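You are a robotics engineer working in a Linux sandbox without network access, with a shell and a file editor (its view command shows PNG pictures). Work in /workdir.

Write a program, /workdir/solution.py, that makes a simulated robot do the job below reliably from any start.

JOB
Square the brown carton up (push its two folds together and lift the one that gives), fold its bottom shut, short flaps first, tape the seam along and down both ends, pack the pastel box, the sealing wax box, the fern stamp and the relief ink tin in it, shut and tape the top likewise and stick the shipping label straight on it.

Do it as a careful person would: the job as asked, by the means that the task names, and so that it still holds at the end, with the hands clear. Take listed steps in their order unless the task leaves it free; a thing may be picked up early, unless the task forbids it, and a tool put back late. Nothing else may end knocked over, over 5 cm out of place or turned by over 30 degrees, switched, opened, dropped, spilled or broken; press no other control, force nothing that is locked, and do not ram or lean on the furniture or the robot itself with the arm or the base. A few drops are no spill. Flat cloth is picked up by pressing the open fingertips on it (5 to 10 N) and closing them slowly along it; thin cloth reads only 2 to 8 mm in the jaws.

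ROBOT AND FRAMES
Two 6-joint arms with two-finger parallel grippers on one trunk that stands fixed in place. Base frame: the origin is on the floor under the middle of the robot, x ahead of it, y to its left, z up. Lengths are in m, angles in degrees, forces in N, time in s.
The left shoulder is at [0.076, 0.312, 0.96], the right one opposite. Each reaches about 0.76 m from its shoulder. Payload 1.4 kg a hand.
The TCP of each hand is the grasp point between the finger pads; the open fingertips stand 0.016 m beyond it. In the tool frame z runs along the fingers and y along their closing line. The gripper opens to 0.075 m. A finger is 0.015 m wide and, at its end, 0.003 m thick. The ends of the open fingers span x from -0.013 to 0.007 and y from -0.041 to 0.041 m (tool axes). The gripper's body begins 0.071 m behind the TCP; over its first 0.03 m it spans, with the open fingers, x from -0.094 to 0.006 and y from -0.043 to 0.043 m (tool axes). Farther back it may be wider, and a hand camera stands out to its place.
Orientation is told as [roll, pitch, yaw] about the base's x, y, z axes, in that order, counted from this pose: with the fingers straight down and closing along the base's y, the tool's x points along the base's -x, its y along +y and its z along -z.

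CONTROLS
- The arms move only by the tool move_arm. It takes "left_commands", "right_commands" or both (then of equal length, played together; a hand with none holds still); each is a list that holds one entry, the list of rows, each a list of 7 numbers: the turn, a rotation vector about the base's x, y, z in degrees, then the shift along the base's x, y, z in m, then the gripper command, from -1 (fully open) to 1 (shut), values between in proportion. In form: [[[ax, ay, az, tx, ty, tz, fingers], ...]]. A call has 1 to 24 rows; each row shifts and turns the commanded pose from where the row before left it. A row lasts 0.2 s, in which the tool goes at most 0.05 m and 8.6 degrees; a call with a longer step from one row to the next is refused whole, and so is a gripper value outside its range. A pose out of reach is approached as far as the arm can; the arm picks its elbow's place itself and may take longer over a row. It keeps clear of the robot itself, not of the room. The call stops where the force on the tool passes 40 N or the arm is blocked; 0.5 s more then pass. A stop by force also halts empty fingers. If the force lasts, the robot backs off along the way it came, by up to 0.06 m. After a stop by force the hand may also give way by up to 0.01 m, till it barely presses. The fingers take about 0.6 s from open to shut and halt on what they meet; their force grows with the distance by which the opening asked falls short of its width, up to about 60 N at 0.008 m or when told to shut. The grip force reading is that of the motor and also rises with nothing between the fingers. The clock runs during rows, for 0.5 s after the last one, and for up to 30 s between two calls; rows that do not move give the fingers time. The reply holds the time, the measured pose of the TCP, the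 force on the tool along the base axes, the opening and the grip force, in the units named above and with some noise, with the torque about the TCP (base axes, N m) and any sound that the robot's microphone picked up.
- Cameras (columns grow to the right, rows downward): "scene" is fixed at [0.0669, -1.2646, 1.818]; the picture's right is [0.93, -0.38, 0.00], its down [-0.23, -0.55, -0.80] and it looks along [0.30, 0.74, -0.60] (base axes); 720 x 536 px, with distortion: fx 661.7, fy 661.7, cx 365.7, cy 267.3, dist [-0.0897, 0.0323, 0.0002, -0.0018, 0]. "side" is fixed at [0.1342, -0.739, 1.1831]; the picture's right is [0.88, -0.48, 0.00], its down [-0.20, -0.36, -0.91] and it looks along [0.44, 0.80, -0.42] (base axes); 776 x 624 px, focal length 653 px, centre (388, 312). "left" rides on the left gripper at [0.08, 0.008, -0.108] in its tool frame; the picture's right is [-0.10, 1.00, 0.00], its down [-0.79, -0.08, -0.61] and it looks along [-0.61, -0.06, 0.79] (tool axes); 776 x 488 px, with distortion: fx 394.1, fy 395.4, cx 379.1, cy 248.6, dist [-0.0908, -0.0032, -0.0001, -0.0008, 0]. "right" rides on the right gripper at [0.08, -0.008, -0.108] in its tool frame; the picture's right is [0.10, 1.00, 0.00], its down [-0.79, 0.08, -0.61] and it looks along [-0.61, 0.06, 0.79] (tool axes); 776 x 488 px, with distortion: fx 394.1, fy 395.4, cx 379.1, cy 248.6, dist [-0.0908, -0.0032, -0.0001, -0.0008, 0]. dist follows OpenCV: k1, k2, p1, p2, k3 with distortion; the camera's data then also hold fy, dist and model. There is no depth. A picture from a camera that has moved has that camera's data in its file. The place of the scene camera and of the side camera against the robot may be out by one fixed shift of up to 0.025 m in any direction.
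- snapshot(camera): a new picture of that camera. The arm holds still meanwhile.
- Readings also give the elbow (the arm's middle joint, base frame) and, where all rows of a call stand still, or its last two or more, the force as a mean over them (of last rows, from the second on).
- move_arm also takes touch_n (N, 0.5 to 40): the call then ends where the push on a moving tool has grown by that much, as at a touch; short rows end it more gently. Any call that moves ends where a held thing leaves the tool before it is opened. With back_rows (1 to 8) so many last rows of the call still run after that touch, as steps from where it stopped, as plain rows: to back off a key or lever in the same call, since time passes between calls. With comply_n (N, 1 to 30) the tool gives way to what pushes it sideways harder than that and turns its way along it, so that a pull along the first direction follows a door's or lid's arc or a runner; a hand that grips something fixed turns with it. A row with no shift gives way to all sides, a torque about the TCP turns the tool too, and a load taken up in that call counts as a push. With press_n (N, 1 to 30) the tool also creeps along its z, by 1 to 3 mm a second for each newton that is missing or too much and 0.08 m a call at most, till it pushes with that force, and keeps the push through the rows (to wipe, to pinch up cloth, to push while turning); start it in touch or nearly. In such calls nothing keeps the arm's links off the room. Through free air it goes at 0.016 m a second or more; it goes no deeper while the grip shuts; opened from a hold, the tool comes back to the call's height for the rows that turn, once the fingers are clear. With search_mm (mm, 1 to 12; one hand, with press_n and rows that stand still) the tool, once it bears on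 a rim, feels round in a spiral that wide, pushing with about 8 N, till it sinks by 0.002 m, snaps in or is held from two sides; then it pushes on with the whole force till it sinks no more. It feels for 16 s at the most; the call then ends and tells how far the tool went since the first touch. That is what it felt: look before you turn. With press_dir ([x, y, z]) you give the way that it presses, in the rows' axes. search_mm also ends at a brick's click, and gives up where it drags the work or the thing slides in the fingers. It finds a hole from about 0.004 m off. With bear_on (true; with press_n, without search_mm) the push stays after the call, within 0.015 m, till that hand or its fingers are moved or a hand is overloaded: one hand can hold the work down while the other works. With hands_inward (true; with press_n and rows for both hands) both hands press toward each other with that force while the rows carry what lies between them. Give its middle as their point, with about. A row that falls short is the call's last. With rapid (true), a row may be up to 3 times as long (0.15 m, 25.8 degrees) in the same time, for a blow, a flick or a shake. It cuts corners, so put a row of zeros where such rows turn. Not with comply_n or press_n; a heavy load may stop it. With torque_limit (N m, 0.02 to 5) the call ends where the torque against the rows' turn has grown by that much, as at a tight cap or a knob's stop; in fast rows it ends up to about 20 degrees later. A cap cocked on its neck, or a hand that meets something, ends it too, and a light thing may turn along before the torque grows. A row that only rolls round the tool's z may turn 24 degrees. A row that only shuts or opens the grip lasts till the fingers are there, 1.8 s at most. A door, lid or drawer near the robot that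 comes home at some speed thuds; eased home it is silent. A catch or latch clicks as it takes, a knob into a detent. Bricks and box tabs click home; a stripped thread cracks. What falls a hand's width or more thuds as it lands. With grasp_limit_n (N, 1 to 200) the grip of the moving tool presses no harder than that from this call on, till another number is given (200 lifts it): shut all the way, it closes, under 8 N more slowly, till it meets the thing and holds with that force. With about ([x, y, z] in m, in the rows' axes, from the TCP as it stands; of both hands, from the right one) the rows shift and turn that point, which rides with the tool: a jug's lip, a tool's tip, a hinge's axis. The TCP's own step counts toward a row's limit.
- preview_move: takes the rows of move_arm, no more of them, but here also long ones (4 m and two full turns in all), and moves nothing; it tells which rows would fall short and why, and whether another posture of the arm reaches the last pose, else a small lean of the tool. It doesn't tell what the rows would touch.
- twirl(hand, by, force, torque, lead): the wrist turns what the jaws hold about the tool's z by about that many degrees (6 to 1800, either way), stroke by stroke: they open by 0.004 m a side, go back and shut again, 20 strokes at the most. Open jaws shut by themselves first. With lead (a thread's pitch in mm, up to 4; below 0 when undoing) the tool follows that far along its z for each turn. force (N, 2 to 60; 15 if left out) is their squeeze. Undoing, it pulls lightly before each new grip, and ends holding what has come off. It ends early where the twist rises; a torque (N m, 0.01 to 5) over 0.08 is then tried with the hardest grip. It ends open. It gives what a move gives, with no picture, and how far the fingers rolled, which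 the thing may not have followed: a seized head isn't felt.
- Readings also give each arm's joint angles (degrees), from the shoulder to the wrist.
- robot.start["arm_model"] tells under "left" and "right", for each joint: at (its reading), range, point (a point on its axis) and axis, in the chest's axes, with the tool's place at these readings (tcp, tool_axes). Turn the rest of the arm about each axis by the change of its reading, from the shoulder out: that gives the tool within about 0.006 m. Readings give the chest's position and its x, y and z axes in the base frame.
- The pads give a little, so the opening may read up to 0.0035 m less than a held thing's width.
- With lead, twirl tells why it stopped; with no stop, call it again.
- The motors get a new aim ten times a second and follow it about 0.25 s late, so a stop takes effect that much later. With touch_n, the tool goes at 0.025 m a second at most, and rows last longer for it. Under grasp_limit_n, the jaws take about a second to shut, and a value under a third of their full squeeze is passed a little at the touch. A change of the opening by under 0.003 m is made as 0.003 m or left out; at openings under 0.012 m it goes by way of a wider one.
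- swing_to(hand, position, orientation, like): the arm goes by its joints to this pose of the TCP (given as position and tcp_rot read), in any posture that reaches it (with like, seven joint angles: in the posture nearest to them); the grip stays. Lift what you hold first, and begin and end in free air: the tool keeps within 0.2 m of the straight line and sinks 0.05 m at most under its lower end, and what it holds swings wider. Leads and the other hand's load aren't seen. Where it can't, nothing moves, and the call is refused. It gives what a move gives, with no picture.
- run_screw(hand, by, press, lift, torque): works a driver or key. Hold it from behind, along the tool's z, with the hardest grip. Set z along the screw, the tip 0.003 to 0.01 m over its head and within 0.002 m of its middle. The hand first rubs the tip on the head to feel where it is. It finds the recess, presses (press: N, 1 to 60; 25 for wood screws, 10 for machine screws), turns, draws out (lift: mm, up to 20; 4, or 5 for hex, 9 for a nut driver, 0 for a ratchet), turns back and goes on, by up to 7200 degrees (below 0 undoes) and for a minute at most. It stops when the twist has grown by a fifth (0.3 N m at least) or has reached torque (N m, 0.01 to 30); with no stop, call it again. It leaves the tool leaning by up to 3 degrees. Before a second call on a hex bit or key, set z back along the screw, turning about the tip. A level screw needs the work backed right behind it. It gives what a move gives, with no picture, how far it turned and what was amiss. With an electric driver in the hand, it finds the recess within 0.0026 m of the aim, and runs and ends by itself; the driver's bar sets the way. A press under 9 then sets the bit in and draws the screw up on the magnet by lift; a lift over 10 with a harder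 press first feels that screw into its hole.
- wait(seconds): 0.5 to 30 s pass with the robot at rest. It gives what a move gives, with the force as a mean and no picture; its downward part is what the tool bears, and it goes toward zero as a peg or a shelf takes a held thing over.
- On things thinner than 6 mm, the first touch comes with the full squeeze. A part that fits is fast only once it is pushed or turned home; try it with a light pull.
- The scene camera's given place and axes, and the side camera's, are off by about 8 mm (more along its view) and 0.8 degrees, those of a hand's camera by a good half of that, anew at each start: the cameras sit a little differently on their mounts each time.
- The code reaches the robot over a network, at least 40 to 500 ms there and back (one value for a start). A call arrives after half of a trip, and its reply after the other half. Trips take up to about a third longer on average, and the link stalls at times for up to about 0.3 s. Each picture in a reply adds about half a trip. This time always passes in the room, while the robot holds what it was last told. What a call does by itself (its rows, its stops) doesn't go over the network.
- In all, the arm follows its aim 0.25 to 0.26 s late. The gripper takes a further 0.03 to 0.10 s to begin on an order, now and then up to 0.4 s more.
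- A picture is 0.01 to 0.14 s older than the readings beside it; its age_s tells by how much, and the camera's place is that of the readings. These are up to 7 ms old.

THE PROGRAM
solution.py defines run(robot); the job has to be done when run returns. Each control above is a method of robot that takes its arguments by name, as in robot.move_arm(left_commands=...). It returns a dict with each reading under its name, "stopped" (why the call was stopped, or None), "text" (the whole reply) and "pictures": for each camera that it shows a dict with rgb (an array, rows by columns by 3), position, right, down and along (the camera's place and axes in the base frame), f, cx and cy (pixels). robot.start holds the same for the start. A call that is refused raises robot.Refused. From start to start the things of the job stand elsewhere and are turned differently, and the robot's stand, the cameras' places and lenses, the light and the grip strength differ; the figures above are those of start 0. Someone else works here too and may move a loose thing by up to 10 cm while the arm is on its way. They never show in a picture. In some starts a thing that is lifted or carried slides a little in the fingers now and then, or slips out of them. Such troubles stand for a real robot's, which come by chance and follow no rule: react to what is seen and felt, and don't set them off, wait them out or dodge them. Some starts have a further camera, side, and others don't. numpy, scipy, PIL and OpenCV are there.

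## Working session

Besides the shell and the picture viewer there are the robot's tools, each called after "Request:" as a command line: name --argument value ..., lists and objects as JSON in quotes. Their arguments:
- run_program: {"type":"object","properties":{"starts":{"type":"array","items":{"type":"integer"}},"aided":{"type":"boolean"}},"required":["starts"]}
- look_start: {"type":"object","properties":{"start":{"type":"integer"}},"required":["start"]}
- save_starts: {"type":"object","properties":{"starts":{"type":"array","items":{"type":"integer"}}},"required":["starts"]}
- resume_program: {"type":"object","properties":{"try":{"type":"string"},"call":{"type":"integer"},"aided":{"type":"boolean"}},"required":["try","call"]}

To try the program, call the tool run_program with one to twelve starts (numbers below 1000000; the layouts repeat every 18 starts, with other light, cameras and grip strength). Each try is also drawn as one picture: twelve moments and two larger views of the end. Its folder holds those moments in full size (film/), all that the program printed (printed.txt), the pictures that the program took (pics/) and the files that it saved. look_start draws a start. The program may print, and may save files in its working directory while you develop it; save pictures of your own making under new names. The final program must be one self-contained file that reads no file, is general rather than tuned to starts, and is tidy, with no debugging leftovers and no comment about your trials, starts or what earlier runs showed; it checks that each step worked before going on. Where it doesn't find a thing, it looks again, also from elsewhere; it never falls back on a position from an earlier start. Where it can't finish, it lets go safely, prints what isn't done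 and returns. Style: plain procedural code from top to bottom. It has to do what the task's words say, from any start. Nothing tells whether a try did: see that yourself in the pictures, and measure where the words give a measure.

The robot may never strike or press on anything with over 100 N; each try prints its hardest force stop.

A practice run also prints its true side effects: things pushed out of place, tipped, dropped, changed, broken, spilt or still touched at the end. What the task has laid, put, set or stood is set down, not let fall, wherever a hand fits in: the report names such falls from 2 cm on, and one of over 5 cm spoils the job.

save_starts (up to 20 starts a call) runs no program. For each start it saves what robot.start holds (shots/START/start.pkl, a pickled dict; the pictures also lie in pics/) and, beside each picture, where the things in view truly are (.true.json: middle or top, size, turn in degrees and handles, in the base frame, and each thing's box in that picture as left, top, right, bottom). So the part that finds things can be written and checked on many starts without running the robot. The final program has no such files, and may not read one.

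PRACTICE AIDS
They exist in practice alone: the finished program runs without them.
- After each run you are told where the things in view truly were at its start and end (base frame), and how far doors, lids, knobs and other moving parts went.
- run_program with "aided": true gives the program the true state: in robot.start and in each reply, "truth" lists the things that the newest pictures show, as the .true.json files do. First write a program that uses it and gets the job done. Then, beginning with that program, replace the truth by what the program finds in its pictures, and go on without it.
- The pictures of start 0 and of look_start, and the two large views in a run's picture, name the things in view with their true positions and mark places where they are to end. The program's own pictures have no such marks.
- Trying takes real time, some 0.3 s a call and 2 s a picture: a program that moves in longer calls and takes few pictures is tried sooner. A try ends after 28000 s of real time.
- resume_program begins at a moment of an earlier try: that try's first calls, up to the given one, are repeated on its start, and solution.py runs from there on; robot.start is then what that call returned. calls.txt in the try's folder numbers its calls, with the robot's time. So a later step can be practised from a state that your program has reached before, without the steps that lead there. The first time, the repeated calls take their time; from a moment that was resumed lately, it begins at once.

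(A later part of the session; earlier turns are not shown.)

```bash
cd /workdir; cat p/8_run.py p/9_dev.py
```

```text
# ---------------------------------------------------------------- the job

def withdraw(*more):
    """Draws the hands out of the work and sets down what they carry."""
    def leave(hand):
        if hand in working:
            go(**{hand: measured(hand)}, rows=2)
            if not (g.held and g.held.hand == hand or {"left": g.label, "right": g.grip}[hand] is not None):
                go(jaws={hand: min(max(opening(hand) + 0.012, g.jaws[hand]), 0.075)}, rows=2, grasp_limit_n=200)
            back_off(hand)
            working.remove(hand)
            if hand in g.astray:
                rejoin(hand)

    working, tips = set(SIDE), {hand: point_of(hand) for hand in SIDE}
    for step in [partial(leave, hand) for hand in 2 * list(SIDE)] + [partial(put_back, tips), stow_gun, *more]:
        try:
            step()
        except Trouble as trouble:
            print("While withdrawing:", trouble)


def attempt(step, *args):
    """Does a step.  If it fails, withdraws, sees what has become of the carton and tries again."""
    for failures in range(4):
        try:
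            if failures:
                withdraw()
                park("left", "right")
                locate_carton("left")
            return step(*args)
        except Trouble as trouble:
            print(f"{step.__name__.replace('_', ' ')}: {trouble}")
            log("RETRY", step.__name__, trouble)
    raise GiveUp(step.__name__.replace("_", " "))


def lay_for_standing():
    if lying_fit(g.carton["spot"][None])[0] < 2:
        goal = lying_spot(lying_stations, g.carton["spot"])
        transfer(partial(lying_stations, goal), {"spot": goal})


def topple():
    if g.carton["lying"]:
        return
    state = {**LYING, "foot": 90}
    goal = lying_spot(toppling_stations, (0.48, -0.14, -10), **state)
    transfer(partial(toppling_stations, goal), {**state, "spot": goal})
    if not g.carton["lying"]:
        raise Trouble("the carton does not lie")


def folding_spot():
    return standing_spot((0.44, -0.06, 0), g.carton["foot"], folding_moments("short", g.carton["foot"]))


def shut_and_tape():
    """Takes the carton to where it can be taped, folds the long flaps if they are not down, and tapes them."""
    if min(g.carton["flaps"][:2]) < 33:
        turn_to(taping_spot())
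        fold_long_flaps()
    for _ in range(3):
        goal = taping_spot(True)
        if taping_fit(g.carton["spot"]) > min(1, taping_fit(goal) - 3):
            break
        slide_to(goal)
    tape_seam()


def close_end():
    attempt(turn_to, folding_spot())
    attempt(fold_short_flaps)
    attempt(shut_and_tape)


def job():
    survey()
    clear_goods()
    attempt(ready_gun)
    attempt(square_up)
    attempt(lay_for_standing)
    attempt(stand_up, folding_spot())
    close_end()
    attempt(topple)
    attempt(stand_up, packing_spot())
    for name in SLOTS:
        attempt(pack, name)
    close_end()
    attempt(stick_label)
    attempt(press_label)
    attempt(return_gun)
    park("left", "right")


def run(robot):
    begin(robot)
    try:
        job()
    except (Trouble, GiveUp, robot.Refused) as trouble:
        print("The job is not done:", trouble)
        withdraw(return_label)

# ================================================================ development harness
import pickle, os, copy, glob, time, traceback
np.set_printoptions(precision=3, suppress=True, linewidth=200)
D = SimpleNamespace(f=None, seen={}, step=0, skip=0, shots=0, quiet=False, first={})
def log(*a): print(*a, file=D.f, flush=True)
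def ints(v): return ','.join(str(int(round(x))) for x in v)
def state(): return copy.deepcopy({k: v for k, v in g.__dict__.items() if k not in ('robot', 'reply')})
def T(name): return D.seen.get(name)
def note(r):
    for t in r.get('truth', []) or []: D.seen[t['name']] = t; D.first.setdefault(t['name'], t)
    extra = [l[:170] for l in r['text'].split('\n') if l and not l.startswith(('t:', 'left_', 'right_', 'chest', 'left joints allow', 'right joints allow', 'stops so far', 'picture', 'truth'))]
    if extra and r.get('t', 0) > 0: log('   TEXT', extra)
class Proxy:
    def __init__(o, r): o.r = r; o.start = r.start; o.Refused = r.Refused
    def __getattr__(o, name):
        def call(**k):
            r = getattr(o.r, name)(**k); note(r)
            if name == 'snapshot':
                raw = dict(r['pictures'][k['camera']]); raw['rgb'] = cv2.imencode('.png', raw['rgb'])[1]
                pickle.dump((k['camera'], raw, {a: b for a, b in {**g.reply, **r}.items() if a not in ('pictures', 'text')}, state(), dict(D.seen)), open(f'shot{D.shots:03d}.pkl', 'wb')); log('   shot', D.shots, k['camera']); D.shots += 1
            if name == 'swing_to': log('   SWING', k['hand'])
            return r
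        return call
def brief(h):
    p, R = measured(h); c, C, F = g.want[h]; w = opening(h)
    return f"{h[0].upper()} {ints(p*1000)} e{ints((p-c)*1000)}/{norm(rotvec(R@C.T)):.0f} F{ints(force(h))} m{slack(g.q[h]):.0f}" + (f' w{w*1000:.1f}' if 0 < w < 0.07 else '')
def true_carton():
    tr = [t for t in g.reply.get('truth', []) or [] if t['name'].startswith('brown carton') and 'centre' in t]
    w = [t['now'] if 'back' not in t['name'] else 180 - t['now'] for t in tr if t['name'].endswith('wall')]
    if len(tr) < 3: return None
    th = D.th = np.mean(w) if w else getattr(D, 'th', 90); e = np.array([cosd(th), 0, sind(th)]); m = np.array([-sind(th), 0, cosd(th)]); L = []; M = []; fl = {}
    W = {'front': (0*X, -Z), 'right': (0.105*X+0.07*e, -m), 'back': (0.14*e, Z), 'left': (-0.105*X+0.07*e, m)}
    for t in tr:
        k = t['name'].split()[2:] or ['front', 'wall']; c, o = W[k[0]]; c = c + 0.00175*o
        if k[1] == 'wall':
            L.append(c); M.append(t['centre'])
            if 'axis' in t: L.append(c-0.1*Y); M.append(np.array(t['centre'])+0.1*np.array(t['axis']))
        else:
            s = Y if k[1] == 'top' else -Y; p = c+s*(0.0507 if k[0] in ('front', 'back') else 0.0467); fl[k[0][0]+k[1][0]] = t['now']
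            L += [p, p+0.0356*(s*cosd(t['now'])-o*sind(t['now']))]; M += [t['pivot'], t['centre']]
    L = np.array(L); M = np.array(M); R = Rotation.align_vectors(M-M.mean(0), L-L.mean(0))[0].as_matrix()
    return M.mean(0)-R@L.mean(0)+R@(0.07*e), R, th, fl
def truth_line():
    t = true_carton()
    if t is None: return ''
    c, R, th, fl = t; up = max(abs(R[2, 1]), abs(R[2, 2]))
    return f" | c{ints(c*1000)} psi{wrap(azimuth(R[:,0])+90):.0f} th{th:.0f} " + (f'tilt{np.degrees(np.arccos(min(1,up))):.0f} ' if up < 0.9985 else '') + ' '.join(f'{k}{a:.0f}' for k, a in sorted(fl.items()) if min(abs(a), abs(a-90)) > 2.5)
_go = go
def go(left=None, right=None, **k):
    try: _go(left, right, **k)
    finally:
        hands = [h for h, t in (('left', left), ('right', right)) if t is not None or h in (k.get('jaws') or {})]
        line = truth_line(); log(f"t{g.reply['t']:.1f}", *map(brief, hands), line if line != getattr(D, 'line', '') else ''); D.line = line
_route = route
def route(*a):
    r = _route(*a)
    if r[0] > 0.004: log(f'   lack {a[0]} {r[0]*1000:.0f}')
    return r
_begin = begin
def begin(robot):
    D.f = open('log.txt', 'w'); D.no = int(os.getcwd().split('start')[-1].split('_')[0]); D.t0 = time.time(); note(robot.start); _begin(Proxy(robot))
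    if robot.start['t'] > 0:
        for f in sorted(glob.glob(f'/workdir/runs/*_start{D.no}/mark*.pkl'), reverse=True):
            t, pos, step, st, seen, first = pickle.load(open(f, 'rb'))
            if abs(t-robot.start['t']) < 0.35 and all(np.abs(np.array(pos[h])-robot.start[h+'_position']).max() < 0.002 for h in SIDE):
                g.__dict__.update(st); D.skip = step; D.seen = {**seen, **D.seen}; D.first = first; log('resumed', f); break
        else: log('NO MATCH'); raise SystemExit
def steps(*names):
    for name in names:
        def wrapped(*a, _f=globals()[name], _n=name, **k):
            if D.quiet: return _f(*a, **k)
            D.step += 1
            if D.step < D.skip: return
            if D.step > getattr(D, 'last', 999) or time.time() > float(open('/workdir/deadline').read()): log('== DEADLINE'); raise SystemExit
            pickle.dump((g.reply['t'], {h: g.reply[h+'_position'] for h in SIDE}, D.step, state(), D.seen, D.first), open(f'mark{D.step:02d}.pkl', 'wb'))
            log(f"== {D.step} {_n} {' '.join(x for x in a if isinstance(x, str))} t={g.reply['t']:.1f} real={time.time()-D.t0:.0f}"); D.quiet = True
            try: return _f(*a, **k)
            except Exception: log('FAIL', traceback.format_exc(limit=-4)); raise
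            finally: D.quiet = False
        wrapped.__name__ = name; globals()[name] = wrapped
def true_roller():
    t = [t for t in g.reply.get('truth', []) or [] if t['name'] == 'red tape gun']; c = true_carton()
    if not t or 'handles' not in t[0] or c is None: return ''
    psi = wrap(azimuth(c[1][:, 0])+90-g.carton['spot'][2], 180)+g.carton['spot'][2]; M = about(Z, psi); H = np.array(t[0]['handles'][0]); d = unit(np.array(t[0]['centre'])-H); n = unit(np.cross(d, np.cross(-M[:, 0], d)))
    gx = about(-n, 10.5)@d; return 'true ' + ints(1000*(H+0.235*gx-0.032*np.cross(n, gx)-c[0])@M)
_locate = locate_carton
def locate_carton(*a, **k):
    r = _locate(*a, **k); t = true_carton(); c = g.carton; line = f"   LOCATED {ints(c['spot']*[1000,1000,1])} sq{c['square']:.0f} fl{ints(c['flaps'])} moved{r*1000:.0f}"
    if t is not None: line += f" err {ints((c['spot'][:2]-t[0][:2])*1000)},{wrap(c['spot'][2]-azimuth(t[1][:,0])-90,180):.1f} th{t[2]:.0f}"
    log(line); return r
_survey = survey
def survey():
    _survey(); log('table', g.table, 'board', within(g.table, origin(g.board))[0], 'gun', g.gun, 'feeder', g.feeder, 'offsets', *[a['offset'].round(1) for a in g.arm.values()])
    log('errors', *[f"{n.split()[0]} {ints((s[:2]-T(n)['centre'][:2])*1000)}" for n, s in {**g.goods, 'shipping label': g.feeder}.items() if T(n)])
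_choose = choose_spot
def choose_spot(what, wish, *a):
    return np.array(wish, float) if not D.quiet and D.step+1 < D.skip else _choose(what, wish, *a)
STEPS = 'survey clear_goods ready_gun square_up lay_for_standing stand_up turn_to fold_short_flaps fold_long_flaps slide_to tape_seam topple pack stick_label press_label return_gun'.split()
```

```bash
cd /workdir; cat p/5_carton.py
```

```text
# ---------------------------------------------------------------- making up the carton

FOLD_LIFTER, FOLD_JAWS = axes(vector(0.1, sind(30), -cosd(30)), Y), 0.044
LEDGE = np.array([-0.121, 0.07, 0])  # where the lower layer of the flat carton juts out under the upper one
OFF_LEDGE = np.array([-0.014, 0.045, 0.02])


def placed(spot, moments):
    return [{hand: place(spot, pose) for hand, pose in moment.items()} for moment in moments]


def suits(spots, moments, width=0.03):
    """Scores of spots for moments that are given in their frame."""
    return rate(placed(spots, moments), surroundings(), TABLE_TOP, width)


def room(spots, overhang=0.015, **state):
    """Scores of spots as places for the carton in some state: clear of other things and firmly on the table."""
    P = at(spots[..., None, :], within(g.carton["spot"], carton_points(**state)))
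    depth = within(g.table, P)[..., :2].min((-1, -2))
    return 400 * np.minimum(distance(P, surroundings()).min(-1) - 0.008, depth + overhang)


def choose_spot(what, wish, turns, *scorers):
    """The spot that suits all scorers and lies nearest to a wish."""
    spots = options(np.arange(0.26, 0.56, 0.01), np.arange(-0.32, 0.17, 0.02), turns).T
    score = np.full(len(spots), 5.0)
    for scorer in scorers:
        score = np.minimum(score, scorer(spots))
        rank = score - 12 * norm((spots - wish) * [1, 1, 0.003])
        keep = np.argsort(-rank)[:max(60, (score > 0).sum())]
        spots, score, rank = spots[keep], score[keep], rank[keep]
    D.plan = score[0]
    log("   spot", what, spots[0], score[0])
    return best(spots, rank + 100 * (score > -4) - 50, what)


def drag_pose(hand, x, y, heading, lean, up=0):
    return with_point(vector(x, y * SIDE[hand], 0.008 + up), leaning(heading, lean), (0.006, 0, 0.016))


def drag(goal):
    """Slides the flat carton to a spot under the fingertips of both hands."""
    spots = np.linspace(g.carton["spot"], goal, 5)
    styles, poses = options((-0.08, 0, 0.07), (0.06, 0.09, 0.12), range(-90, 91, 10), range(15, 46, 5)), {}
    for hand in SIDE:
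        x, y, heading, lean = styles
        score = suits(spots[::2, None], [{hand: drag_pose(hand, *styles, up)} for up in (0, 0.04)]).min(0)
        aside = np.abs(heading + goal[2] - azimuth(origin(goal) - shoulder(hand)))
        style = best(styles.T, np.minimum(score, 6) + 4 - 0.05 * np.abs(lean - 25) - 0.015 * aside + 30 * (y - 0.12),
                     "slide the carton", -3)
        poses[hand] = partial(drag_pose, hand, *style)
    approach({hand: place(spots[0], poses[hand](0.06)) for hand in SIDE}, dict.fromkeys(SIDE, 0.03), 0.03)
    spots[0] = g.carton["spot"]
    act(**{hand: poses[hand](0.012) for hand in SIDE})
    settle(*SIDE, within=0.003)
    act(**{hand: (*poses[hand]()[:2], -6 * Z) for hand in SIDE}, rows=5)
    paths = {hand: [place(spot, poses[hand]())[:2] for spot in spots] for hand in SIDE}
    g.states = [{"spot": spot} for spot in spots[::-4]]
    go(**{hand: [(*pose, 2.4 * unit(path[-1][0] - path[0][0]) - 6 * Z) for pose in path[1:]] + [path[-1]]
          for hand, path in paths.items()}, step=0.008, rows=3)
    g.carton["spot"] = goal
    act(**{hand: poses[hand](0.06) for hand in SIDE})
    locate_carton()


def act(left=None, right=None, **options):
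    """Like go, for poses in the carton's frame."""
    def convert(path):
        return [convert(pose) for pose in path] if isinstance(path, list) else path and place(g.carton["spot"], path)

    go(convert(left), convert(right), **options)


def approach(poses, jaws, leeway=0.015):
    """Takes hands to poses near the carton and sees that it is still there."""
    travel(**poses, jaws=jaws)
    if locate_carton() > leeway:
        raise Trouble("the carton has moved")


def fold_pose(angle, radius=0.133, up=0, push=ZERO):
    """The pad of the right hand's lower finger at the flat carton's right fold, with its wall raised by an angle."""
    low = np.interp(angle, (120, 150), (0.003, -0.0055))
    P = vector(-0.097, -0.035 - radius * cosd(angle), radius * sind(angle) - low + up)
    R = about(Y, 0.4 * np.clip(angle - 60, 0, 40)) @ FOLD_LIFTER
    return with_point(P, R, (0, -FOLD_JAWS / 2, 0.016), push)


def ledge_pose(spot, shift=ZERO, roll=0, push=0):
    """The left fingertips at the flat carton's ledge, rolled back to let the upper layer rise."""
    R = axes(vector(sind(20), np.interp(spot[..., 1], (-0.3, -0.2), (-0.45, -0.3)), -cosd(20)), X)
    return place(spot, with_point(LEDGE + shift, about(-Y, roll) @ R, (0.006, 0, 0.016), -push * Z))


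def flat_spot():
    """Where the carton can be squared up."""
    def reach(spots):
        moments = [{"left": ledge_pose(spots, roll=roll), "right": place(spots, fold_pose(angle, radius))}
                   for angle, radius, roll in ((2, 0.16, 0), (60, 0.133, 13))]
        moments += [{"left": ledge_pose(spots, OFF_LEDGE, 13), "right": place(spots, fold_pose(146))},
                    {"left": ledge_pose(spots, OFF_LEDGE + 0.13 * Z, 13)}]
        return rate(moments, surroundings(), TABLE_TOP, 0.02)

    return choose_spot("square the carton up", g.carton["spot"], range(-45, 26, 5), partial(room, overhang=0.04, **FLAT),
                       lambda spots: 400 * (within(g.table, at(spots, LEDGE))[:, 0] - 0.022),
                       lambda spots: room(beside(spots, 0, SHORT + 0.058), 1, **{**FLAT, "square": 146}), reach)


def lay_ready():
    """Slides the flat carton to where it can be squared up, round what is in the way."""
    goal = flat_spot()
    for _ in range(7):
        spot = g.carton["spot"]
        if norm((goal - spot) * [1, 1, 0.003]) < 0.014:
            return
        ways = np.vstack([goal, (spot + goal) / 2 + options(*[np.arange(-3, 4) * 0.02] * 2, (-16, -8, 0, 8, 16)).T])
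        legs = np.concatenate([np.linspace(spot, ways, 5), np.linspace(ways, goal, 5)])
        score = np.minimum(room(legs, 0.07, **FLAT), min(room(spot, 0.07, **FLAT), 0)).min(0)
        way = ways[np.argmax(score - 5 * norm((ways - goal) * [1, 1, 0.003]))]
        attempt(drag, spot + (way - spot) / max(1, norm((way - spot) * [1, 1, 0.004]) / 0.16))


def square_up():
    """Holds the flat carton's lower layer, pushes the right fold toward the left one and lifts it over the top."""
    def holding(ahead, up, roll=0, push=0, aside=0):
        return ledge_pose(spot, vector(ahead, aside, level["left"] + up), roll, push)

    def lifting(angle, radius=0.133, up=0, push=ZERO):
        return place(flat(), fold_pose(angle, radius, level["right"] + up, push))

    def flat():
        return beside(g.carton["spot"], 0, SHORT * (cosd(g.carton["square"]) - 1))

    begun = g.carton["square"]
    if abs(begun - 90) < 22:
        return
    if begun < 10:
        lay_ready()
    spot, level, roll = flat(), dict.fromkeys(SIDE, 0), 13 * (begun > 10)
    first = (2, 0.158) if begun < 17 else (begun - 14, 0.133)
    approach({"left": holding(-0.016, 0.05, roll), "right": lifting(*first, 0.05)}, {"left": 0, "right": FOLD_JAWS})
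    spot = flat()
    go(left=holding(-0.016, 0.012, roll), right=lifting(*first, 0.012))
    settle(*SIDE, within=0.003)
    go(left=holding(-0.016, 0, roll, 1.5), right=lifting(*first, 0, -1.5 * Z), step=0.004)
    level = {hand: np.clip(measured(hand)[0][2] - g.want[hand][0][2], -0.007, 0.007) for hand in SIDE}
    log("   level", level)
    go(left=holding(-0.016, 0.006, roll), right=lifting(*first, 0.02), rows=2)
    for ahead in (-0.008, 0.002, 0.01):
        go(left=holding(ahead, 0.006, roll), step=0.003)
        settle("left")
    go(left=holding(0.012, -0.002, roll), step=0.002)
    ahead, aside, up = (measured("left")[0] - holding(0, 0, roll)[0]) @ about(Z, spot[2])
    log("   ledge", ahead, aside, up)
    go(left=holding(ahead, up - 0.006, roll, 10, aside), rows=5)
    g.carton["spot"] = beside(g.carton["spot"], 0.01, 0)
    locate_carton()
    g.states = [{"spot": beside(flat(), 0, SHORT * (1 - cosd(angle))), "square": angle} for angle in (90, 65, 40, 18, 2)]
    go(right=lifting(*first, 0.001), step=0.006)
    settle("right")
    if begun < 17:
        go(right=[lifting(2, 0.134)] + [lifting(2, 0.134, push=3 * Y)] * 2, step=0.004, rows=2)
    for angles in ((6,), (14, 24), (40, 60, 80), (95, 110, 125)):
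        angles = np.maximum(angles, begun)
        go(left=[holding(ahead, up - 0.006, np.interp(angle, (0, 19, 95, 125), (0, 13, 13, 16)), 10, aside) for angle in angles],
           right=[lifting(angle, push=np.interp(angle, (24, 60), (4, 1)) * Y) for angle in angles], step=0.008)
    go(left=holding(ahead - 0.005, up + 0.005, 16, 0, aside), rows=2)
    go(left=[holding(ahead - 0.015, up + 0.008, 15, 0, aside), ledge_pose(spot, OFF_LEDGE + ahead * X, 13)], step=0.015)
    go(right=[lifting(angle, push=-2 * Z) for angle in (135, 146)], step=0.008)
    g.reply = g.robot.wait(seconds=3)
    go(right=[lifting(angle) for angle in (135, 120, 105, 90, 75)] + [lifting(75, up=0.04)], step=0.015)
    park("right")
    go(left=ledge_pose(spot, OFF_LEDGE + 0.13 * Z, 13), step=0.025)
    locate_carton("left")
    if abs(g.carton["square"] - 90) > 22:
        raise Trouble("the carton is not square")


def flap_pose(start, end, foot, square, heading, aside, droop, rise, share, lift=0, back=0):
    """The left hand on the upper long flap of the lying carton, which has gone a share of the way to standing."""
    spot = start + (end - start) * [share, share, min(1, 1.5 * share)]
    tipped = about(Y, 90 * share)
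    P = vector(-0.106 - back, 0.7 * back - SHORT * cosd(square) - aside, 0.0718)
    height = foot * sind(90 * share) + (SHORT + CARD) * cosd(90 * share) + lift
    R = about(Y, droop * max(0, 1 - 4 * share) - rise * max(0, 4 * share - 3)) @ about(Z, -heading) @ axes(X, Z)
    return place(spot, (apply(tipped, P) + height * Z, tipped @ R))


def stand_up(goal):
    """Takes the lying carton by its upper long flap and stands it on its far end."""
    if not g.carton["lying"]:
        return
    foot = carton_level({**g.carton, **STANDING})
    styles = options((25, 35, 45, 55, 65), (-0.08, -0.06, -0.03, 0), (0, 6, 12, 18), (0, 6, 12))

    def pose(*args):
        return flap_pose(g.carton["spot"], goal, foot, g.carton["square"], *args)

    stations = (0, 0, 0.055), (0,), (0.5, 0.012), (0.75, 0.012), (1, 0.012), (1, 0, 0.05)
    score = rate([{"left": pose(*styles, *station)} for station in stations], surroundings() + TABLE_TOP)
    heading, aside, droop, rise = styles
    style = best(styles.T, np.minimum(score, 8) - 0.2 * (droop + rise) - 0.02 * np.abs(heading - 40) + 10 * aside,
                 "stand the carton up", -9)
    park("right")
    approach({"left": pose(*style, 0, 0, 0.055)}, {"left": 0.05})
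    go(left=pose(*style, 0, 0, 0.045))
    settle("left", within=0.003)
    go(left=pose(*style, 0), step=0.015)
    go(jaws={"left": 0}, rows=4)
    holds("left", 0.001, 0.008)
    g.states = [{"lying": False, "spot": goal}, {}]
    go(left=[pose(*style, share, 0.012) for share in (0.1, 0.2, 0.33, 0.5, 0.66, 0.8, 0.9, 1)], step=0.025, turn=6)
    go(left=pose(*style, 1, -0.002), step=0.005)
    go(jaws={"left": 0.05}, rows=4)
    go(left=pose(*style, 1, 0, 0.05))
    locate_carton("left")
    if g.carton["lying"]:
        raise Trouble("the carton does not stand")


def clamp_pose(hand, P, lean, push=0, gap=0):
    """The pad of the open hand's outer finger on an end wall, abreast of a point of the carton's frame."""
    side = SIDE[hand]
    R = axes(vector(sind(lean), -0.65 * side, -cosd(lean)), Y)
    ahead = 1.2 * gap * (hand == "left" and lean > 60)  # keeps the camera off the trunk
    return with_point(P + vector(ahead, side * (LONG + CARD + gap), 0), R, (0, side * 0.0375, 0.016), -side * push * Y)


def transfer(stations, state):
    """Clamps the carton between both hands and takes it to a state through stations: (spot, point in its frame, lean)."""
    def poses(spot, P, lean, push=0, gap=0, up=0):
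        return {hand: place(spot, clamp_pose(hand, P + up * Z, lean, push, gap)) for hand in SIDE}

    start, end = stations()[0], stations()[-1]
    approach(poses(*start, 0, 0.025, 0.03), dict.fromkeys(SIDE, 0.075))
    start, g.states = stations()[0], [state, {}]
    go(**poses(*start, 0, 0.012))
    settle(*SIDE, within=0.003)
    go(**poses(*start, 2), step=0.004, rows=4)
    go(**poses(*start, 5), rows=4)
    for station in stations()[1:]:
        go(**poses(*station, 5), step=0.012, turn=4)
    go(**poses(*end, 5, 0, -0.004), rows=2)
    go(**poses(*end), rows=4)
    go(**poses(*end, 0, 0.015, 0.01))
    go(**poses(*end, 0, 0.03, 0.05))
    locate_carton("left")


def lying_stations(goal):
    """The way of the hands that take the lying carton to another spot."""
    start, P = g.carton["spot"], vector(0, 0, 0.122)
    first = P - 0.05 * cosd(g.carton["square"]) * Y
    return [(start + share * (goal - start), first + lift * Z, 26)
            for share, lift in ((0, 0), (0.05, 0.008), (0.5, 0.01), (1, 0.008), (1, 0))]


def toppling_stations(goal):
    """The way of the hands that lay the standing carton down on its far wall."""
    start, edge = beside(g.carton["spot"], SHORT + CARD, 0), beside(goal, -TUBE, 0)
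    held = vector(-0.1218, 0, TUBE + 0.028)
    return [(start + share * (edge - start), about(Y, angle) @ held + lift * Z, lean) for share, angle, lift, lean in (
        (0, 0, 0, 70), (0.05, 15, 0.004, 63), (0.3, 35, 0.012, 52), (0.65, 50, 0.012, 39), (1, 60, 0.01, 30),
        (1, 65, -0.002, 26), (1, 78, -0.002, 26), (1, 90, 0, 26))]


def lying_fit(spots):
    """Scores of spots as places from which the lying carton can be stood up."""
    styles, lying = options((30, 45, 60), (-0.08, -0.04), (5, 12), [0]), spots[:, None]
    moments = [{"left": flap_pose(lying, lying, TUBE, 90, *styles, 0, 0, back)} for back in (0, 0.055)]
    return rate(moments, surroundings() + TABLE_TOP).max(1)


def lying_spot(stations, wish, **state):
    """Where the carton, taken along the given stations, can lie to be stood up."""
    def clamping(spots):
        moments = [{hand: place(spot, clamp_pose(hand, P, lean)) for hand in SIDE}
                   for spot, P, lean in stations(spots)[:1:-2]]
        return rate(moments, surroundings() + TABLE_TOP, width=0.075)

    return choose_spot("lay the carton down", wish, range(-50, 1, 5), partial(room, overhang=0.04, **state), clamping,
                       lying_fit)


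def standing_spot(wish, foot, moments):
    """Where the carton can stand with its long walls across the way ahead, for moments in its frame."""
    return choose_spot("stand the carton", wish, range(-15, 16, 5), partial(room, **STANDING, foot=foot),
                       partial(suits, moments=moments))


def flap_push(hand, kind, level, square, angle, width=None, gap=0, up=0, push=0):
    """The outer finger's pad on a hand's short or long flap, folded by an angle: pose, contact, hinge, way out."""
    side = SIDE[hand]
    if kind == "short":
        along = vector(sind(square), -cosd(square), 0)
        out = unit(Y + (np.cross(Z, along) - Y) * np.clip(1 - angle / 40, 0, 1))
        hinge = vector(0, side * (LONG + CARD / 2), level + SHORT_CREASE) + 0.012 * along
        along, lean = np.cross(out, Z), np.interp(angle, (20, 90), (42, 28))
        R = (about(Z, -side * np.interp(angle, (60, 115), (0, 50)))
             @ about(along, -side * np.interp(angle, (0, 60, 115), (8, 16, 4)))
             @ axes(along * sind(lean) - Z * cosd(lean), out))
    else:
        out, aside = X, np.interp(angle, (40, 70), (0.008, 0.014))
        hinge = vector(side * (SHORT + CARD / 2), side * aside, level + LONG_CREASE)
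        R = about(Y, np.interp(angle, (0, 50, 90), (8, 20, 12))) @ leaning(-90, 52)
        R = R if hand == "left" else about(Y, -28) @ leaning(-90, 0)
    out = side * out
    normal, width = out * cosd(angle) + Z * sind(angle), flap_jaws(hand, kind, angle) if width is None else width
    point = vector(np.clip(-0.03 * normal @ R[:, 0], -0.012, 0.007), round(R[:, 1] @ out) * width / 2, 0.016)
    gap += CARD / 2 + 0.02 * max(0, R[:, 2] @ normal)
    P = hinge + (0.057 if kind == "short" else 0.059) * (Z * cosd(angle) - out * sind(angle)) + gap * normal + up * Z
    slope = angle - np.interp(angle, (40, 65), (0, 12)) * (kind == "long" and hand == "left")
    return with_point(P, R, point, -push * (out * cosd(slope) + Z * sind(slope))), point, hinge, out


def flap_jaws(hand, kind, angle):
    """The opening at which the inner finger keeps clear of both flaps."""
    if kind == "short":
        return np.interp(angle, (45, 65, 95), (0.05, 0.04, 0))
    return np.interp(angle, (10, 40, 62, 75), (0.045, 0.03, 0.03, 0.03 * (hand == "left")))


def folding_moments(kind, foot):
    level = BODY if foot else TUBE
    return [{hand: flap_push(hand, kind, level, 90, angle, up=up)[0] for hand in SIDE}
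            for angle, up in ((0, 0.04), (0, 0), (60, 0), (150 if kind == "short" else 30, 0))]


def swing_flaps(kind, goal, enough, seconds, states):
    """Folds both short or both long flaps in, following their give, and holds them till the creases have set.

    The flaps go to the goal, or at least far enough, and may end in any of the states.  The near long flap leads.
    """
    level, square = carton_level(g.carton), g.carton["square"]
    jaws, angles = {hand: flap_jaws(hand, kind, 0) for hand in SIDE}, dict.fromkeys(SIDE, 0)

    def poses(angles, **options):
        return {hand: place(g.carton["spot"], flap_push(hand, kind, level, square, angles[hand], jaws[hand], **options)[0])
                for hand in SIDE}

    approach(poses(angles, gap=0.015, up=0.04), jaws)
    square, g.states = g.carton["square"], states
    settle(*SIDE, within=0.003)
    go(**poses(angles, gap=0.012), step=0.01)
    settle(*SIDE, within=0.003)
    go(**poses(dict.fromkeys(SIDE, 5), push=3), step=0.006)
    for _ in range(24):
        last, angles, pushes = angles, {}, {}
        for hand in SIDE:
            _, point, hinge, out = flap_push(hand, kind, level, square, last[hand], opening(hand))
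            arm = within(g.carton["spot"], point_of(hand, point)) - hinge
            angles[hand] = np.degrees(np.arctan2(-arm @ out, arm[2])) + 2
            normal = about(Z, g.carton["spot"][2]) @ (out * cosd(angles[hand]) + Z * sind(angles[hand]))
            pushes[hand] = np.clip(-force(hand) @ normal, 2, 11 if kind == "short" else 8)
        least = min(angles.values())
        log("      est", ints(angles.values()), ints(pushes.values()))
        if least > goal - 7 or least > enough and all(angles[hand] < last[hand] + 1.5 for hand in SIDE):
            break
        stride, moves = 11 if least < 40 else 16.5, {}
        jaws = {hand: flap_jaws(hand, kind, least if kind == "short" else angles[hand]) for hand in SIDE}
        for hand in SIDE:
            target = min(goal, angles[hand] + stride, least + stride + 8)
            if kind == "long" and hand == "left":
                target = min(target, max(angles["right"] + 6, 45))
            push = pushes[hand] * np.interp(angles[hand] - last[hand], (3, stride), (1.1, 0.85))
            moves[hand] = poses(dict.fromkeys(SIDE, target), push=push)[hand]
        go(**moves, jaws=jaws, step=0.008, rows=2)
    else:
        raise Trouble("the flaps do not fold")
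    if kind == "short":
        go(**poses({hand: angles[hand] + 6 for hand in SIDE}, push=max(pushes.values()) + 1.5), rows=2)
    g.reply = g.robot.wait(seconds=seconds)
    return poses


def fold_short_flaps():
    states = [{"square": 90, "flaps": np.r_[g.carton["flaps"][:2], shorts]} for shorts in ((92, 92), (0, 92), (92, 0), (0, 0))]
    poses, inward = swing_flaps("short", 152, 125, 15, states), dict.fromkeys(SIDE, 110)
    go(**poses(inward, up=0.045), step=0.02)
    go(**poses(inward, up=0.09))
    locate_carton("left")
    if min(g.carton["flaps"][2:]) < 60:
        raise Trouble("the short flaps do not stay down")


def long_folds(*pairs):
    """States of the carton with its near and its far long flap at pairs of angles."""
    return [{"flaps": np.r_[pair, 90.0, 90]} for pair in pairs]


def fold_long_flaps():
    swing_flaps("long", 100, 80, 8, long_folds((52, 52), (48, 24), (24, 48), (0, 40), (40, 0), (0, 0)))
    ahead = about(Z, g.carton["spot"][2]) @ X
    go(**{hand: [(measured(hand)[0] + up * (Z + 0.2 * side * ahead), g.want[hand][1]) for up in (0.01, 0.07)]
          for hand, side in SIDE.items()}, step=0.015)
    locate_carton("left")
    if min(g.carton["flaps"]) < 33:
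        raise Trouble("the long flaps do not stay down")


def long_fold(side):
    """How far the near (-1) or the far (1) long flap is folded in."""
    return np.where(side > 0, g.carton["flaps"][1], g.carton["flaps"][0])


def pinch_pose(spot, side, aside, lean, back=0, lift=0):
    """The left hand on the near or the far long flap of the standing carton."""
    folded = about(Y, -side * long_fold(side))
    R = folded @ leaning(-90, lean)
    P = vector(side * (SHORT + CARD / 2), aside, carton_level(g.carton) + LONG_CREASE + lift) + folded @ (0.055 * Z)
    return place(spot, (P - back * unit(R[..., 2] - folded @ Z), R))


def turn_to(goal):
    """Takes the standing carton by a long flap to another spot."""
    styles = options((1, -1), (-0.03, 0, 0.03), (20, 30, 40, 50))
    if norm((goal - g.carton["spot"]) * [1, 1, 0.004]) < 0.012:
        return
    spots = np.linspace(g.carton["spot"], goal, 3)
    score = rate([{"left": pinch_pose(spot, *styles, back)} for spot in spots for back in (0, 0.05)], surroundings())
    score = np.minimum(score, rate([{"left": pinch_pose(spots[0], *styles)}], carton_solids()[6:]) + 3)
    score -= 0.1 * long_fold(styles[0])
    style = best(styles.T, score - 30 * np.abs(styles[1]) - 0.05 * np.abs(styles[2] - 40), "turn the carton", -5)
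    park("right")
    approach({"left": pinch_pose(spots[0], *style, 0.05)}, {"left": 0.04})
    settle("left", within=0.003)
    spots = np.linspace(g.carton["spot"], goal, 5)
    g.states = [{"spot": spot} for spot in spots[::-4]]
    go(left=pinch_pose(spots[0], *style), step=0.015)
    go(jaws={"left": 0}, rows=4)
    holds("left", 0.001, 0.008)
    go(left=[pinch_pose(spot, *style, 0, 0.006) for spot in spots], step=0.02, turn=5)
    go(left=pinch_pose(goal, *style), rows=2)
    go(jaws={"left": 0.04}, rows=4)
    go(left=pinch_pose(goal, *style, 0.06))
    if locate_carton("left") > 0.025:
        raise Trouble("the carton has not come along")
```

```bash
cd /workdir; cat dev/lg; W=200 dev/lg 080_start39 | grep -n "==" ; W=200 dev/lg 080_start39 10 14 | head -150
```

```text
#!/bin/bash
# dev/lg run [from-step [to-step]]
grep -v -E 'shot|fit |^    [a-z~^]|^     *[~^]|^  File|^$' /workdir/runs/$1/log.txt | cut -c1-${W:-190} | awk -v a=${2:-0} -v b=${3:-999} '/^== [0-9]/{p=($2>=a&&$2<=b)} p'
1:== 1 survey  t=0.0 real=0
27:== 2 clear_goods  t=104.1 real=267
78:== 3 ready_gun  t=282.1 real=589
89:== 4 square_up  t=303.1 real=623
128:== 5 lay_for_standing  t=395.2 real=787
150:== 6 stand_up  t=442.2 real=863
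165:== 7 turn_to  t=488.0 real=926
166:== 8 fold_short_flaps  t=488.0 real=926
210:== 9 turn_to  t=558.1 real=1049
222:== 10 fold_long_flaps  t=601.9 real=1120
254:== 11 tape_seam  t=650.4 real=1222
318:== 12 slide_to  t=776.6 real=1429
335:== 13 slide_to  t=818.5 real=1500
352:== 14 slide_to  t=856.2 real=1570
368:== 15 tape_seam  t=893.9 real=1631
404:== 16 tape_seam  t=971.8 real=1781
462:== 17 slide_to  t=1082.1 real=2000
479:== 18 slide_to  t=1121.7 real=2073
496:== 19 tape_seam  t=1157.3 real=2153
605:== 20 topple  t=1310.1 real=2555
626:== 21 topple  t=1363.2 real=2649
653:== 22 topple  t=1418.2 real=2749
680:== 23 topple  t=1474.2 real=2828
== 10 fold_long_flaps  t=601.9 real=1120
t608.8 L 495,-79,1008 e2,1,1/0 F0,0,0 m17 w44.4 
t611.5 R 411,-199,1014 e1,2,-2/0 F0,-1,1 m32 w45.1 
   LOCATED 455,-141,46 sq89 fl0,0,92,87 moved4 err -4,2,0.8 th87
t617.9 R 408,-201,1013 e-2,0,-3/1 F-1,-1,1 m32 w45.1 
t618.9 R 408,-201,1014 e-2,0,-3/0 F-1,-1,1 m32 w45.1 
t620.0 R 412,-202,1018 e2,0,2/1 F0,-1,1 m32 w45.1 
t621.9 L 487,-82,967 e0,0,0/0 F0,0,0 m24 w44.4 R 412,-199,977 e2,0,1/0 F0,0,1 m41 w45.1 
t623.3 L 473,-95,968 e-4,0,-2/1 F-1,-3,-1 m24 w44.8 R 426,-185,977 e4,1,1/1 F1,1,1 m40 w45.1  | c459,-144,841 psi46 th87 bb6 fb7
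      est 8,9 3,2
t624.6 L 471,-97,968 e3,7,-1/1 F-1,-5,-2 m24 w44.8 R 431,-180,975 e-1,-4,2/1 F1,2,0 m39 w45.1  | c459,-144,841 psi46 th87 bb9 fb13
      est 13,17 4,2
t625.9 L 469,-100,966 e3,7,-2/2 F-2,-5,-3 m24 w45.1 R 433,-177,972 e-3,-5,3/1 F3,4,-3 m39 w41.6  | c460,-143,841 psi46 th87 bb13 fb16
      est 16,21 6,5
t627.3 L 461,-107,962 e-3,2,-4/1 F-4,-5,-3 m24 w42.3 R 440,-171,968 e1,-2,1/1 F3,3,-2 m39 w38.8  | c460,-144,841 psi47 th87 bb24 fb27
      est 30,32 7,5
t628.5 L 455,-112,955 e-4,1,-3/1 F-2,-4,-4 m26 w35.7 R 443,-170,962 e-1,-5,3/1 F3,4,-3 m39 w33.9  | c459,-145,841 psi48 th87 bb38 fb35
      est 44,38 6,6
t629.8 L 455,-113,953 e-3,0,-2/1 F-2,-3,-3 m26 w29.7 R 448,-165,953 e1,-1,-1/1 F2,3,-3 m39 w31.1  | c458,-146,841 psi49 th87 bb42 fb47
      est 48,50 5,5
t631.3 L 449,-119,945 e-2,-2,-1/1 F-2,-2,-4 m28 w29.7 R 454,-159,937 e-2,0,-2/1 F1,1,-3 m39 w30.8  | c457,-148,841 psi49 th87 bb52 fb65 ft3
      est 59,68 5,3
t632.8 L 444,-124,931 e1,-2,1/1 F-2,-1,-4 m30 w29.7 R 454,-160,920 e-2,1,2/0 F1,0,-3 m41 w16.4  | c458,-147,841 psi49 th87 bb67 fb79
      est 73,82 4,3
t634.3 L 448,-125,923 e8,0,9/2 F-1,-1,-5 m31 w29.7 R 451,-162,904 e1,3,3/1 F0,-1,-2 m44  | c458,-147,841 psi49 th87 bb72
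      est 79,94 5,3
t635.5 L 443,-125,908 e3,-1,0/1 F-2,0,-5 m32 w29.7 R 452,-162,904 e1,3,6/1 F0,-1,-3 m44  | c458,-146,841 psi49 th87 
      est 95,95 5,3
t646.7 L 453,-115,972 e0,1,-5/1 F-1,1,1 m24 w29.7 R 439,-170,973 e-2,2,0/1 F-1,-2,2 m37  | c458,-145,841 psi49 th87 bb53 fb53
t650.4 L 357,47,1065 e-2,-1,-3/1 F0,1,1 m23 w29.7 
   LOCATED 458,-145,48 sq88 fl54,50,90,89 moved6 err 0,1,-1.0 th87
   spot tape the carton [ 0.46  -0.14  44.685] 2.9389870002059224
== 11 tape_seam  t=650.4 real=1222
t665.5 R 436,-172,1019 e-1,1,1/0 F0,-1,1 m37 
t670.4 R 403,-697,814 e-4,0,-2/0 F0,0,1 m7 w60.2 
t671.4 R 406,-698,816 e0,-1,0/0 F0,0,1 m7 w60.2 
t674.4 R 406,-694,737 e-2,2,-4/0 F0,0,0 m6 w60.2 
t675.4 R 407,-694,739 e-1,2,-2/0 F0,0,1 m6 w60.2 
t676.5 R 407,-694,740 e-1,2,-1/1 F-1,0,2 m6 w60.2 
t677.7 R 409,-698,743 e2,-2,2/1 F-1,0,1 m6 w60.2 
t680.0 R 410,-699,744 e2,-3,3/1 F-1,0,1 m6 w21.7 
   roll shift 1.6000000000000945 0.48721838
t682.5 R 407,-696,805 e1,0,-1/0 F-1,0,0 m7 w21.7 
t686.2 L 423,-113,979 e0,-1,0/0 F0,0,0 m23 
   LOCATED 452,-140,49 sq80 fl52,50,92,88 moved8 err -6,6,-0.2 th87
t692.0 L 414,-106,934 e-3,2,-6/1 F0,0,-1 m30  | c459,-146,841 psi49 th87 bb54 fb54
t693.5 L 414,-107,926 e-3,2,-7/1 F1,0,-5 m31 w57.0  | c459,-146,841 psi49 th87 bb67 fb66
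t695.0 L 414,-105,915 e-2,3,-9/1 F0,0,-7 m32 w44.1  | c459,-146,841 psi49 th87 bb80 fb80
t696.4 L 416,-109,906 e0,-1,-5/0 F0,0,-9 m33 w44.1  | c459,-146,841 psi49 th87 
t697.9 L 417,-110,905 e0,-2,-5/0 F0,1,-9 m33 w44.1 
t702.7 R 437,-740,872 e4,-1,8/1 F-1,0,0 m2 w21.7 
t709.9 R 664,-313,998 e0,3,-3/0 F-1,-1,0 m4 w21.7 
t711.1 R 666,-316,980 e0,2,5/1 F-1,-1,-1 m5 w21.7 
      roller 2,-134,-1 true 4,-129,9
   roll shift 0.40000000000010166 0.50300455
t713.0 R 664,-316,970 e0,2,2/0 F0,-1,0 m6 w21.7 
      roller 0,-129,-7 true 2,-125,3
t714.4 L 419,-112,905 e2,-3,-1/1 F0,0,-10 m33 w44.1 R 658,-311,965 e2,0,-2/0 F-2,1,0 m10 w21.7 
      roller 1,-123,-13 true 1,-121,-4
t716.1 L 422,-114,904 e5,-5,-1/2 F0,0,-10 m33 w44.1 R 652,-308,968 e-7,6,-3/3 F-3,2,0 m8 w21.7  | c450,-135,841 psi51 th87 
      roller -5,-104,-1 true -14,-121,8
   TEXT ['heard: rip']
t717.6 R 655,-305,981 e-6,6,-7/4 F-3,2,0 m6 w21.7  | c450,-134,841 psi51 th87 
      roller -1,-104,13 true -10,-121,21
   TEXT ['heard: rip']
t719.3 R 656,-304,1004 e-6,7,-5/4 F-3,2,0 m3 w21.7  | c450,-134,842 psi51 th87 
      roller 0,-103,36 true -9,-121,43
   TEXT ['stopped in row 3 (left hand): the arm was blocked (hand on something outside); the commanded pose is now the measured one']
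t721.2 L 433,-127,924 e0,0,0/0 F-1,2,2 m33 w44.1 R 654,-306,993 e0,0,0/0 F-1,0,-3 m9 w21.7  | c450,-134,841 psi51 th88 bb73 fb68
FAIL Traceback (most recent call last):
<run_path>.Trouble: an arm fell short of its way: stopped in row 3 (left hand): the arm was blocked (hand on something outside); the commanded pose is now the measured one
RETRY shut_and_tape an arm fell short of its way: stopped in row 3 (left hand): the arm was blocked (hand on something outside); the commanded pose is now the measured one
t722.5 L 433,-127,924 e-1,0,0/0 F1,-1,-1 m33 w44.1 
t724.0 L 431,-126,922 e-2,1,-2/1 F2,-2,-2 m33 w56.3  | c450,-134,841 psi51 th88 bb73 fb67
t728.0 L 405,-145,950 e-12,14,-23/6 F3,-3,0 m25 w56.3  | c443,-137,841 psi53 th88 bb53 fb53
   SWING left
t730.1 L 414,-157,966 e-3,2,-7/2 F1,-1,0 m25 w56.3 
t731.4 R 654,-304,996 e1,3,5/1 F-1,0,-1 m9 w21.7 
t731.4 R 654,-304,996 e1,3,5/1 F-1,0,-1 m9 w21.7 
t735.2 R 654,-302,1006 e0,2,9/1 F-1,0,-3 m9 w21.7 
t735.2 R 654,-302,1006 e0,2,9/1 F-1,0,-3 m9 w21.7 
   TEXT ['heard: snap']
t745.3 R 405,-695,824 e-1,1,18/2 F-1,0,1 m7 w21.7  | c439,-134,841 psi53 th88 bb53 fb53
   SWING right
t747.5 R 402,-692,802 e-4,4,-4/1 F-1,0,1 m7 w21.7 
t749.0 R 405,-700,762 e-2,-3,1/1 F0,0,0 m7 w21.7 
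t750.7 R 405,-701,741 e-1,-4,2/1 F0,0,0 m7 w21.7 
t752.3 R 405,-702,744 e-1,-6,3/1 F0,1,1 m7 w21.7 
t754.8 R 405,-702,743 e-1,-5,2/1 F0,1,1 m7 w59.8 
t756.5 R 403,-697,811 e-3,-1,-5/1 F0,0,2 m7 w59.8 
t758.8 L 414,-155,1042 e0,0,1/0 F0,0,0 m25 w56.3 
t766.2 L 174,498,990 e-1,-2,0/0 F0,0,1 m19 
t772.0 R 287,-340,989 e0,0,-1/0 F0,0,1 m20  | c439,-134,841 psi53 th88 bb53 fb53
t776.6 L 330,0,1132 e-3,1,-4/1 F0,1,2 m17 
   LOCATED 438,-133,53 sq87 fl52,54,90,86 moved17 err -1,1,-0.1 th88
   spot tape the carton [ 0.46 -0.12 47.  ] 4.238793172514561
== 12 slide_to  t=776.6 real=1429
t794.2 L 401,-104,978 e0,0,-2/0 F0,0,0 m28 
   LOCATED 437,-133,53 sq89 fl52,53,90,87 moved2 err -2,1,0.2 th88
t799.1 L 396,-101,934 e-3,4,-6/2 F1,-1,-2 m33  | c439,-134,841 psi53 th87 bb53 fb54
t800.5 L 397,-101,927 e-3,4,-6/1 F1,-1,-5 m34 w57.0  | c439,-135,841 psi53 th87 bb65 fb66
t802.0 L 398,-102,915 e-1,2,-9/1 F0,0,-6 m34 w44.1  | c439,-135,841 psi53 th87 bb81 fb81
t803.5 L 402,-105,906 e3,0,-5/1 F0,0,-9 m36 w44.1  | c439,-135,841 psi53 th87 
t805.0 L 402,-105,905 e3,0,-6/1 F-1,1,-9 m36 w44.1 
t806.8 L 423,-90,906 e11,6,2/3 F1,-1,-9 m36 w44.4  | c440,-134,841 psi52 th87 bb87
t808.0 L 425,-90,906 e8,2,1/2 F1,0,-9 m36 w44.4 
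t809.3 L 426,-90,907 e8,1,2/2 F0,1,-8 m36 w44.4  | c440,-134,841 psi53 th87 bb87
t810.5 L 426,-89,907 e9,1,2/2 F0,1,-8 m37 w44.4  | c440,-133,841 psi52 th87 bb87
t812.0 L 432,-89,921 e6,-1,6/2 F-1,1,0 m35 w44.1  | c440,-134,841 psi52 th87 bb60 fb53
t813.7 L 427,-86,972 e1,2,-3/0 F-1,1,2 m28  | c439,-134,841 psi53 th87 bb53 fb53
t818.5 L 357,-44,1128 e1,0,-3/0 F-1,0,2 m9 
   LOCATED 437,-132,53 sq88 fl54,54,89,86 moved28 err -2,2,-0.1 th87
   spot tape the carton [ 0.46 -0.12 47.  ] 4.238793172514561
== 13 slide_to  t=818.5 real=1500
t831.8 L 402,-104,977 e2,0,-2/0 F0,0,0 m28 
   LOCATED 437,-131,53 sq89 fl52,52,89,86 moved1 err -2,3,0.1 th87
t837.0 L 398,-98,933 e-2,4,-7/2 F1,-1,-2 m33  | c439,-135,841 psi53 th87 bb54 fb55
t838.5 L 400,-99,926 e0,3,-7/1 F0,0,-4 m34 w57.0  | c440,-134,841 psi53 th87 bb66 fb68
t839.9 L 400,-100,914 e0,3,-10/1 F0,0,-6 m35 w44.1  | c440,-134,841 psi53 th87 bb81 fb82
t841.4 L 402,-102,906 e2,1,-5/0 F0,0,-8 m36 w44.1  | c440,-134,841 psi53 th87 
t842.8 L 403,-102,905 e3,1,-5/1 F-1,1,-9 m36 w44.1 
t844.5 L 422,-89,906 e10,6,1/3 F0,0,-8 m36 w44.1  | c440,-134,841 psi53 th87 bb87
t845.8 L 425,-89,906 e6,4,2/2 F1,1,-8 m36 w44.4 
t847.0 L 425,-88,906 e6,3,2/2 F1,1,-8 m36 w44.4 
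t848.3 L 425,-89,906 e6,2,2/2 F1,1,-8 m36 w44.4 
t849.7 L 431,-91,921 e6,-3,6/2 F-2,1,1 m35 w44.1  | c440,-135,841 psi53 th87 bb61 fb53
t851.4 L 426,-87,970 e0,1,-5/1 F-1,1,2 m28  | c434,-137,841 psi56 th87 bb53 fb53
t856.2 L 355,-42,1132 e-2,2,2/0 F0,0,0 m9  | c434,-137,841 psi55 th87 bb53 fb53
   LOCATED 432,-134,55 sq87 fl54,54,89,85 moved35 err -2,2,-0.2 th87
   spot tape the carton [ 0.46 -0.12 47.  ] 4.238793172514561
== 14 slide_to  t=856.2 real=1570
t868.9 L 393,-107,978 e0,0,-2/0 F0,-1,-1 m28 
   LOCATED 433,-134,56 sq89 fl52,53,89,85 moved1 err -2,3,0.0 th87
t874.3 L 391,-104,934 e-3,4,-6/2 F2,-1,-3 m33  | c435,-137,841 psi55 th87 bb54 fb54
t875.7 L 393,-106,926 e-1,2,-7/1 F0,0,-4 m33 w57.0  | c435,-137,841 psi56 th87 bb68 fb66
t877.2 L 393,-103,915 e0,4,-9/1 F0,0,-7 m34 w44.1  | c435,-137,841 psi56 th87 bb80 fb81
t878.6 L 397,-105,906 e3,3,-5/1 F0,0,-9 m35 w44.1  | c435,-137,841 psi56 th87 
t880.1 L 397,-105,905 e3,3,-6/1 F0,0,-9 m35 w44.1 
t881.8 L 418,-93,906 e9,4,1/2 F1,-1,-9 m36 w44.1  | c436,-136,841 psi56 th87 
t883.2 L 423,-92,906 e3,-1,1/2 F1,1,-8 m36 w44.4  | c437,-135,841 psi56 th87 bt3
t884.5 L 425,-89,906 e4,-1,2/2 F0,2,-7 m36 w44.4  | c439,-132,841 psi56 th87 bt6
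t885.8 L 425,-88,907 e4,-1,2/2 F0,2,-7 m36 w44.4 
t887.4 L 428,-92,922 e3,-4,7/1 F0,0,-1 m35 w44.1  | c436,-136,841 psi56 th88 bb60 fb53
t889.1 L 425,-87,971 e0,1,-4/1 F-1,1,2 m28  | c435,-137,841 psi56 th88 bb53 fb53
t893.9 L 356,-43,1131 e0,1,0/0 F-1,0,1 m9 
   LOCATED 433,-134,56 sq88 fl54,54,89,85 moved35 err -2,2,-0.0 th88
```

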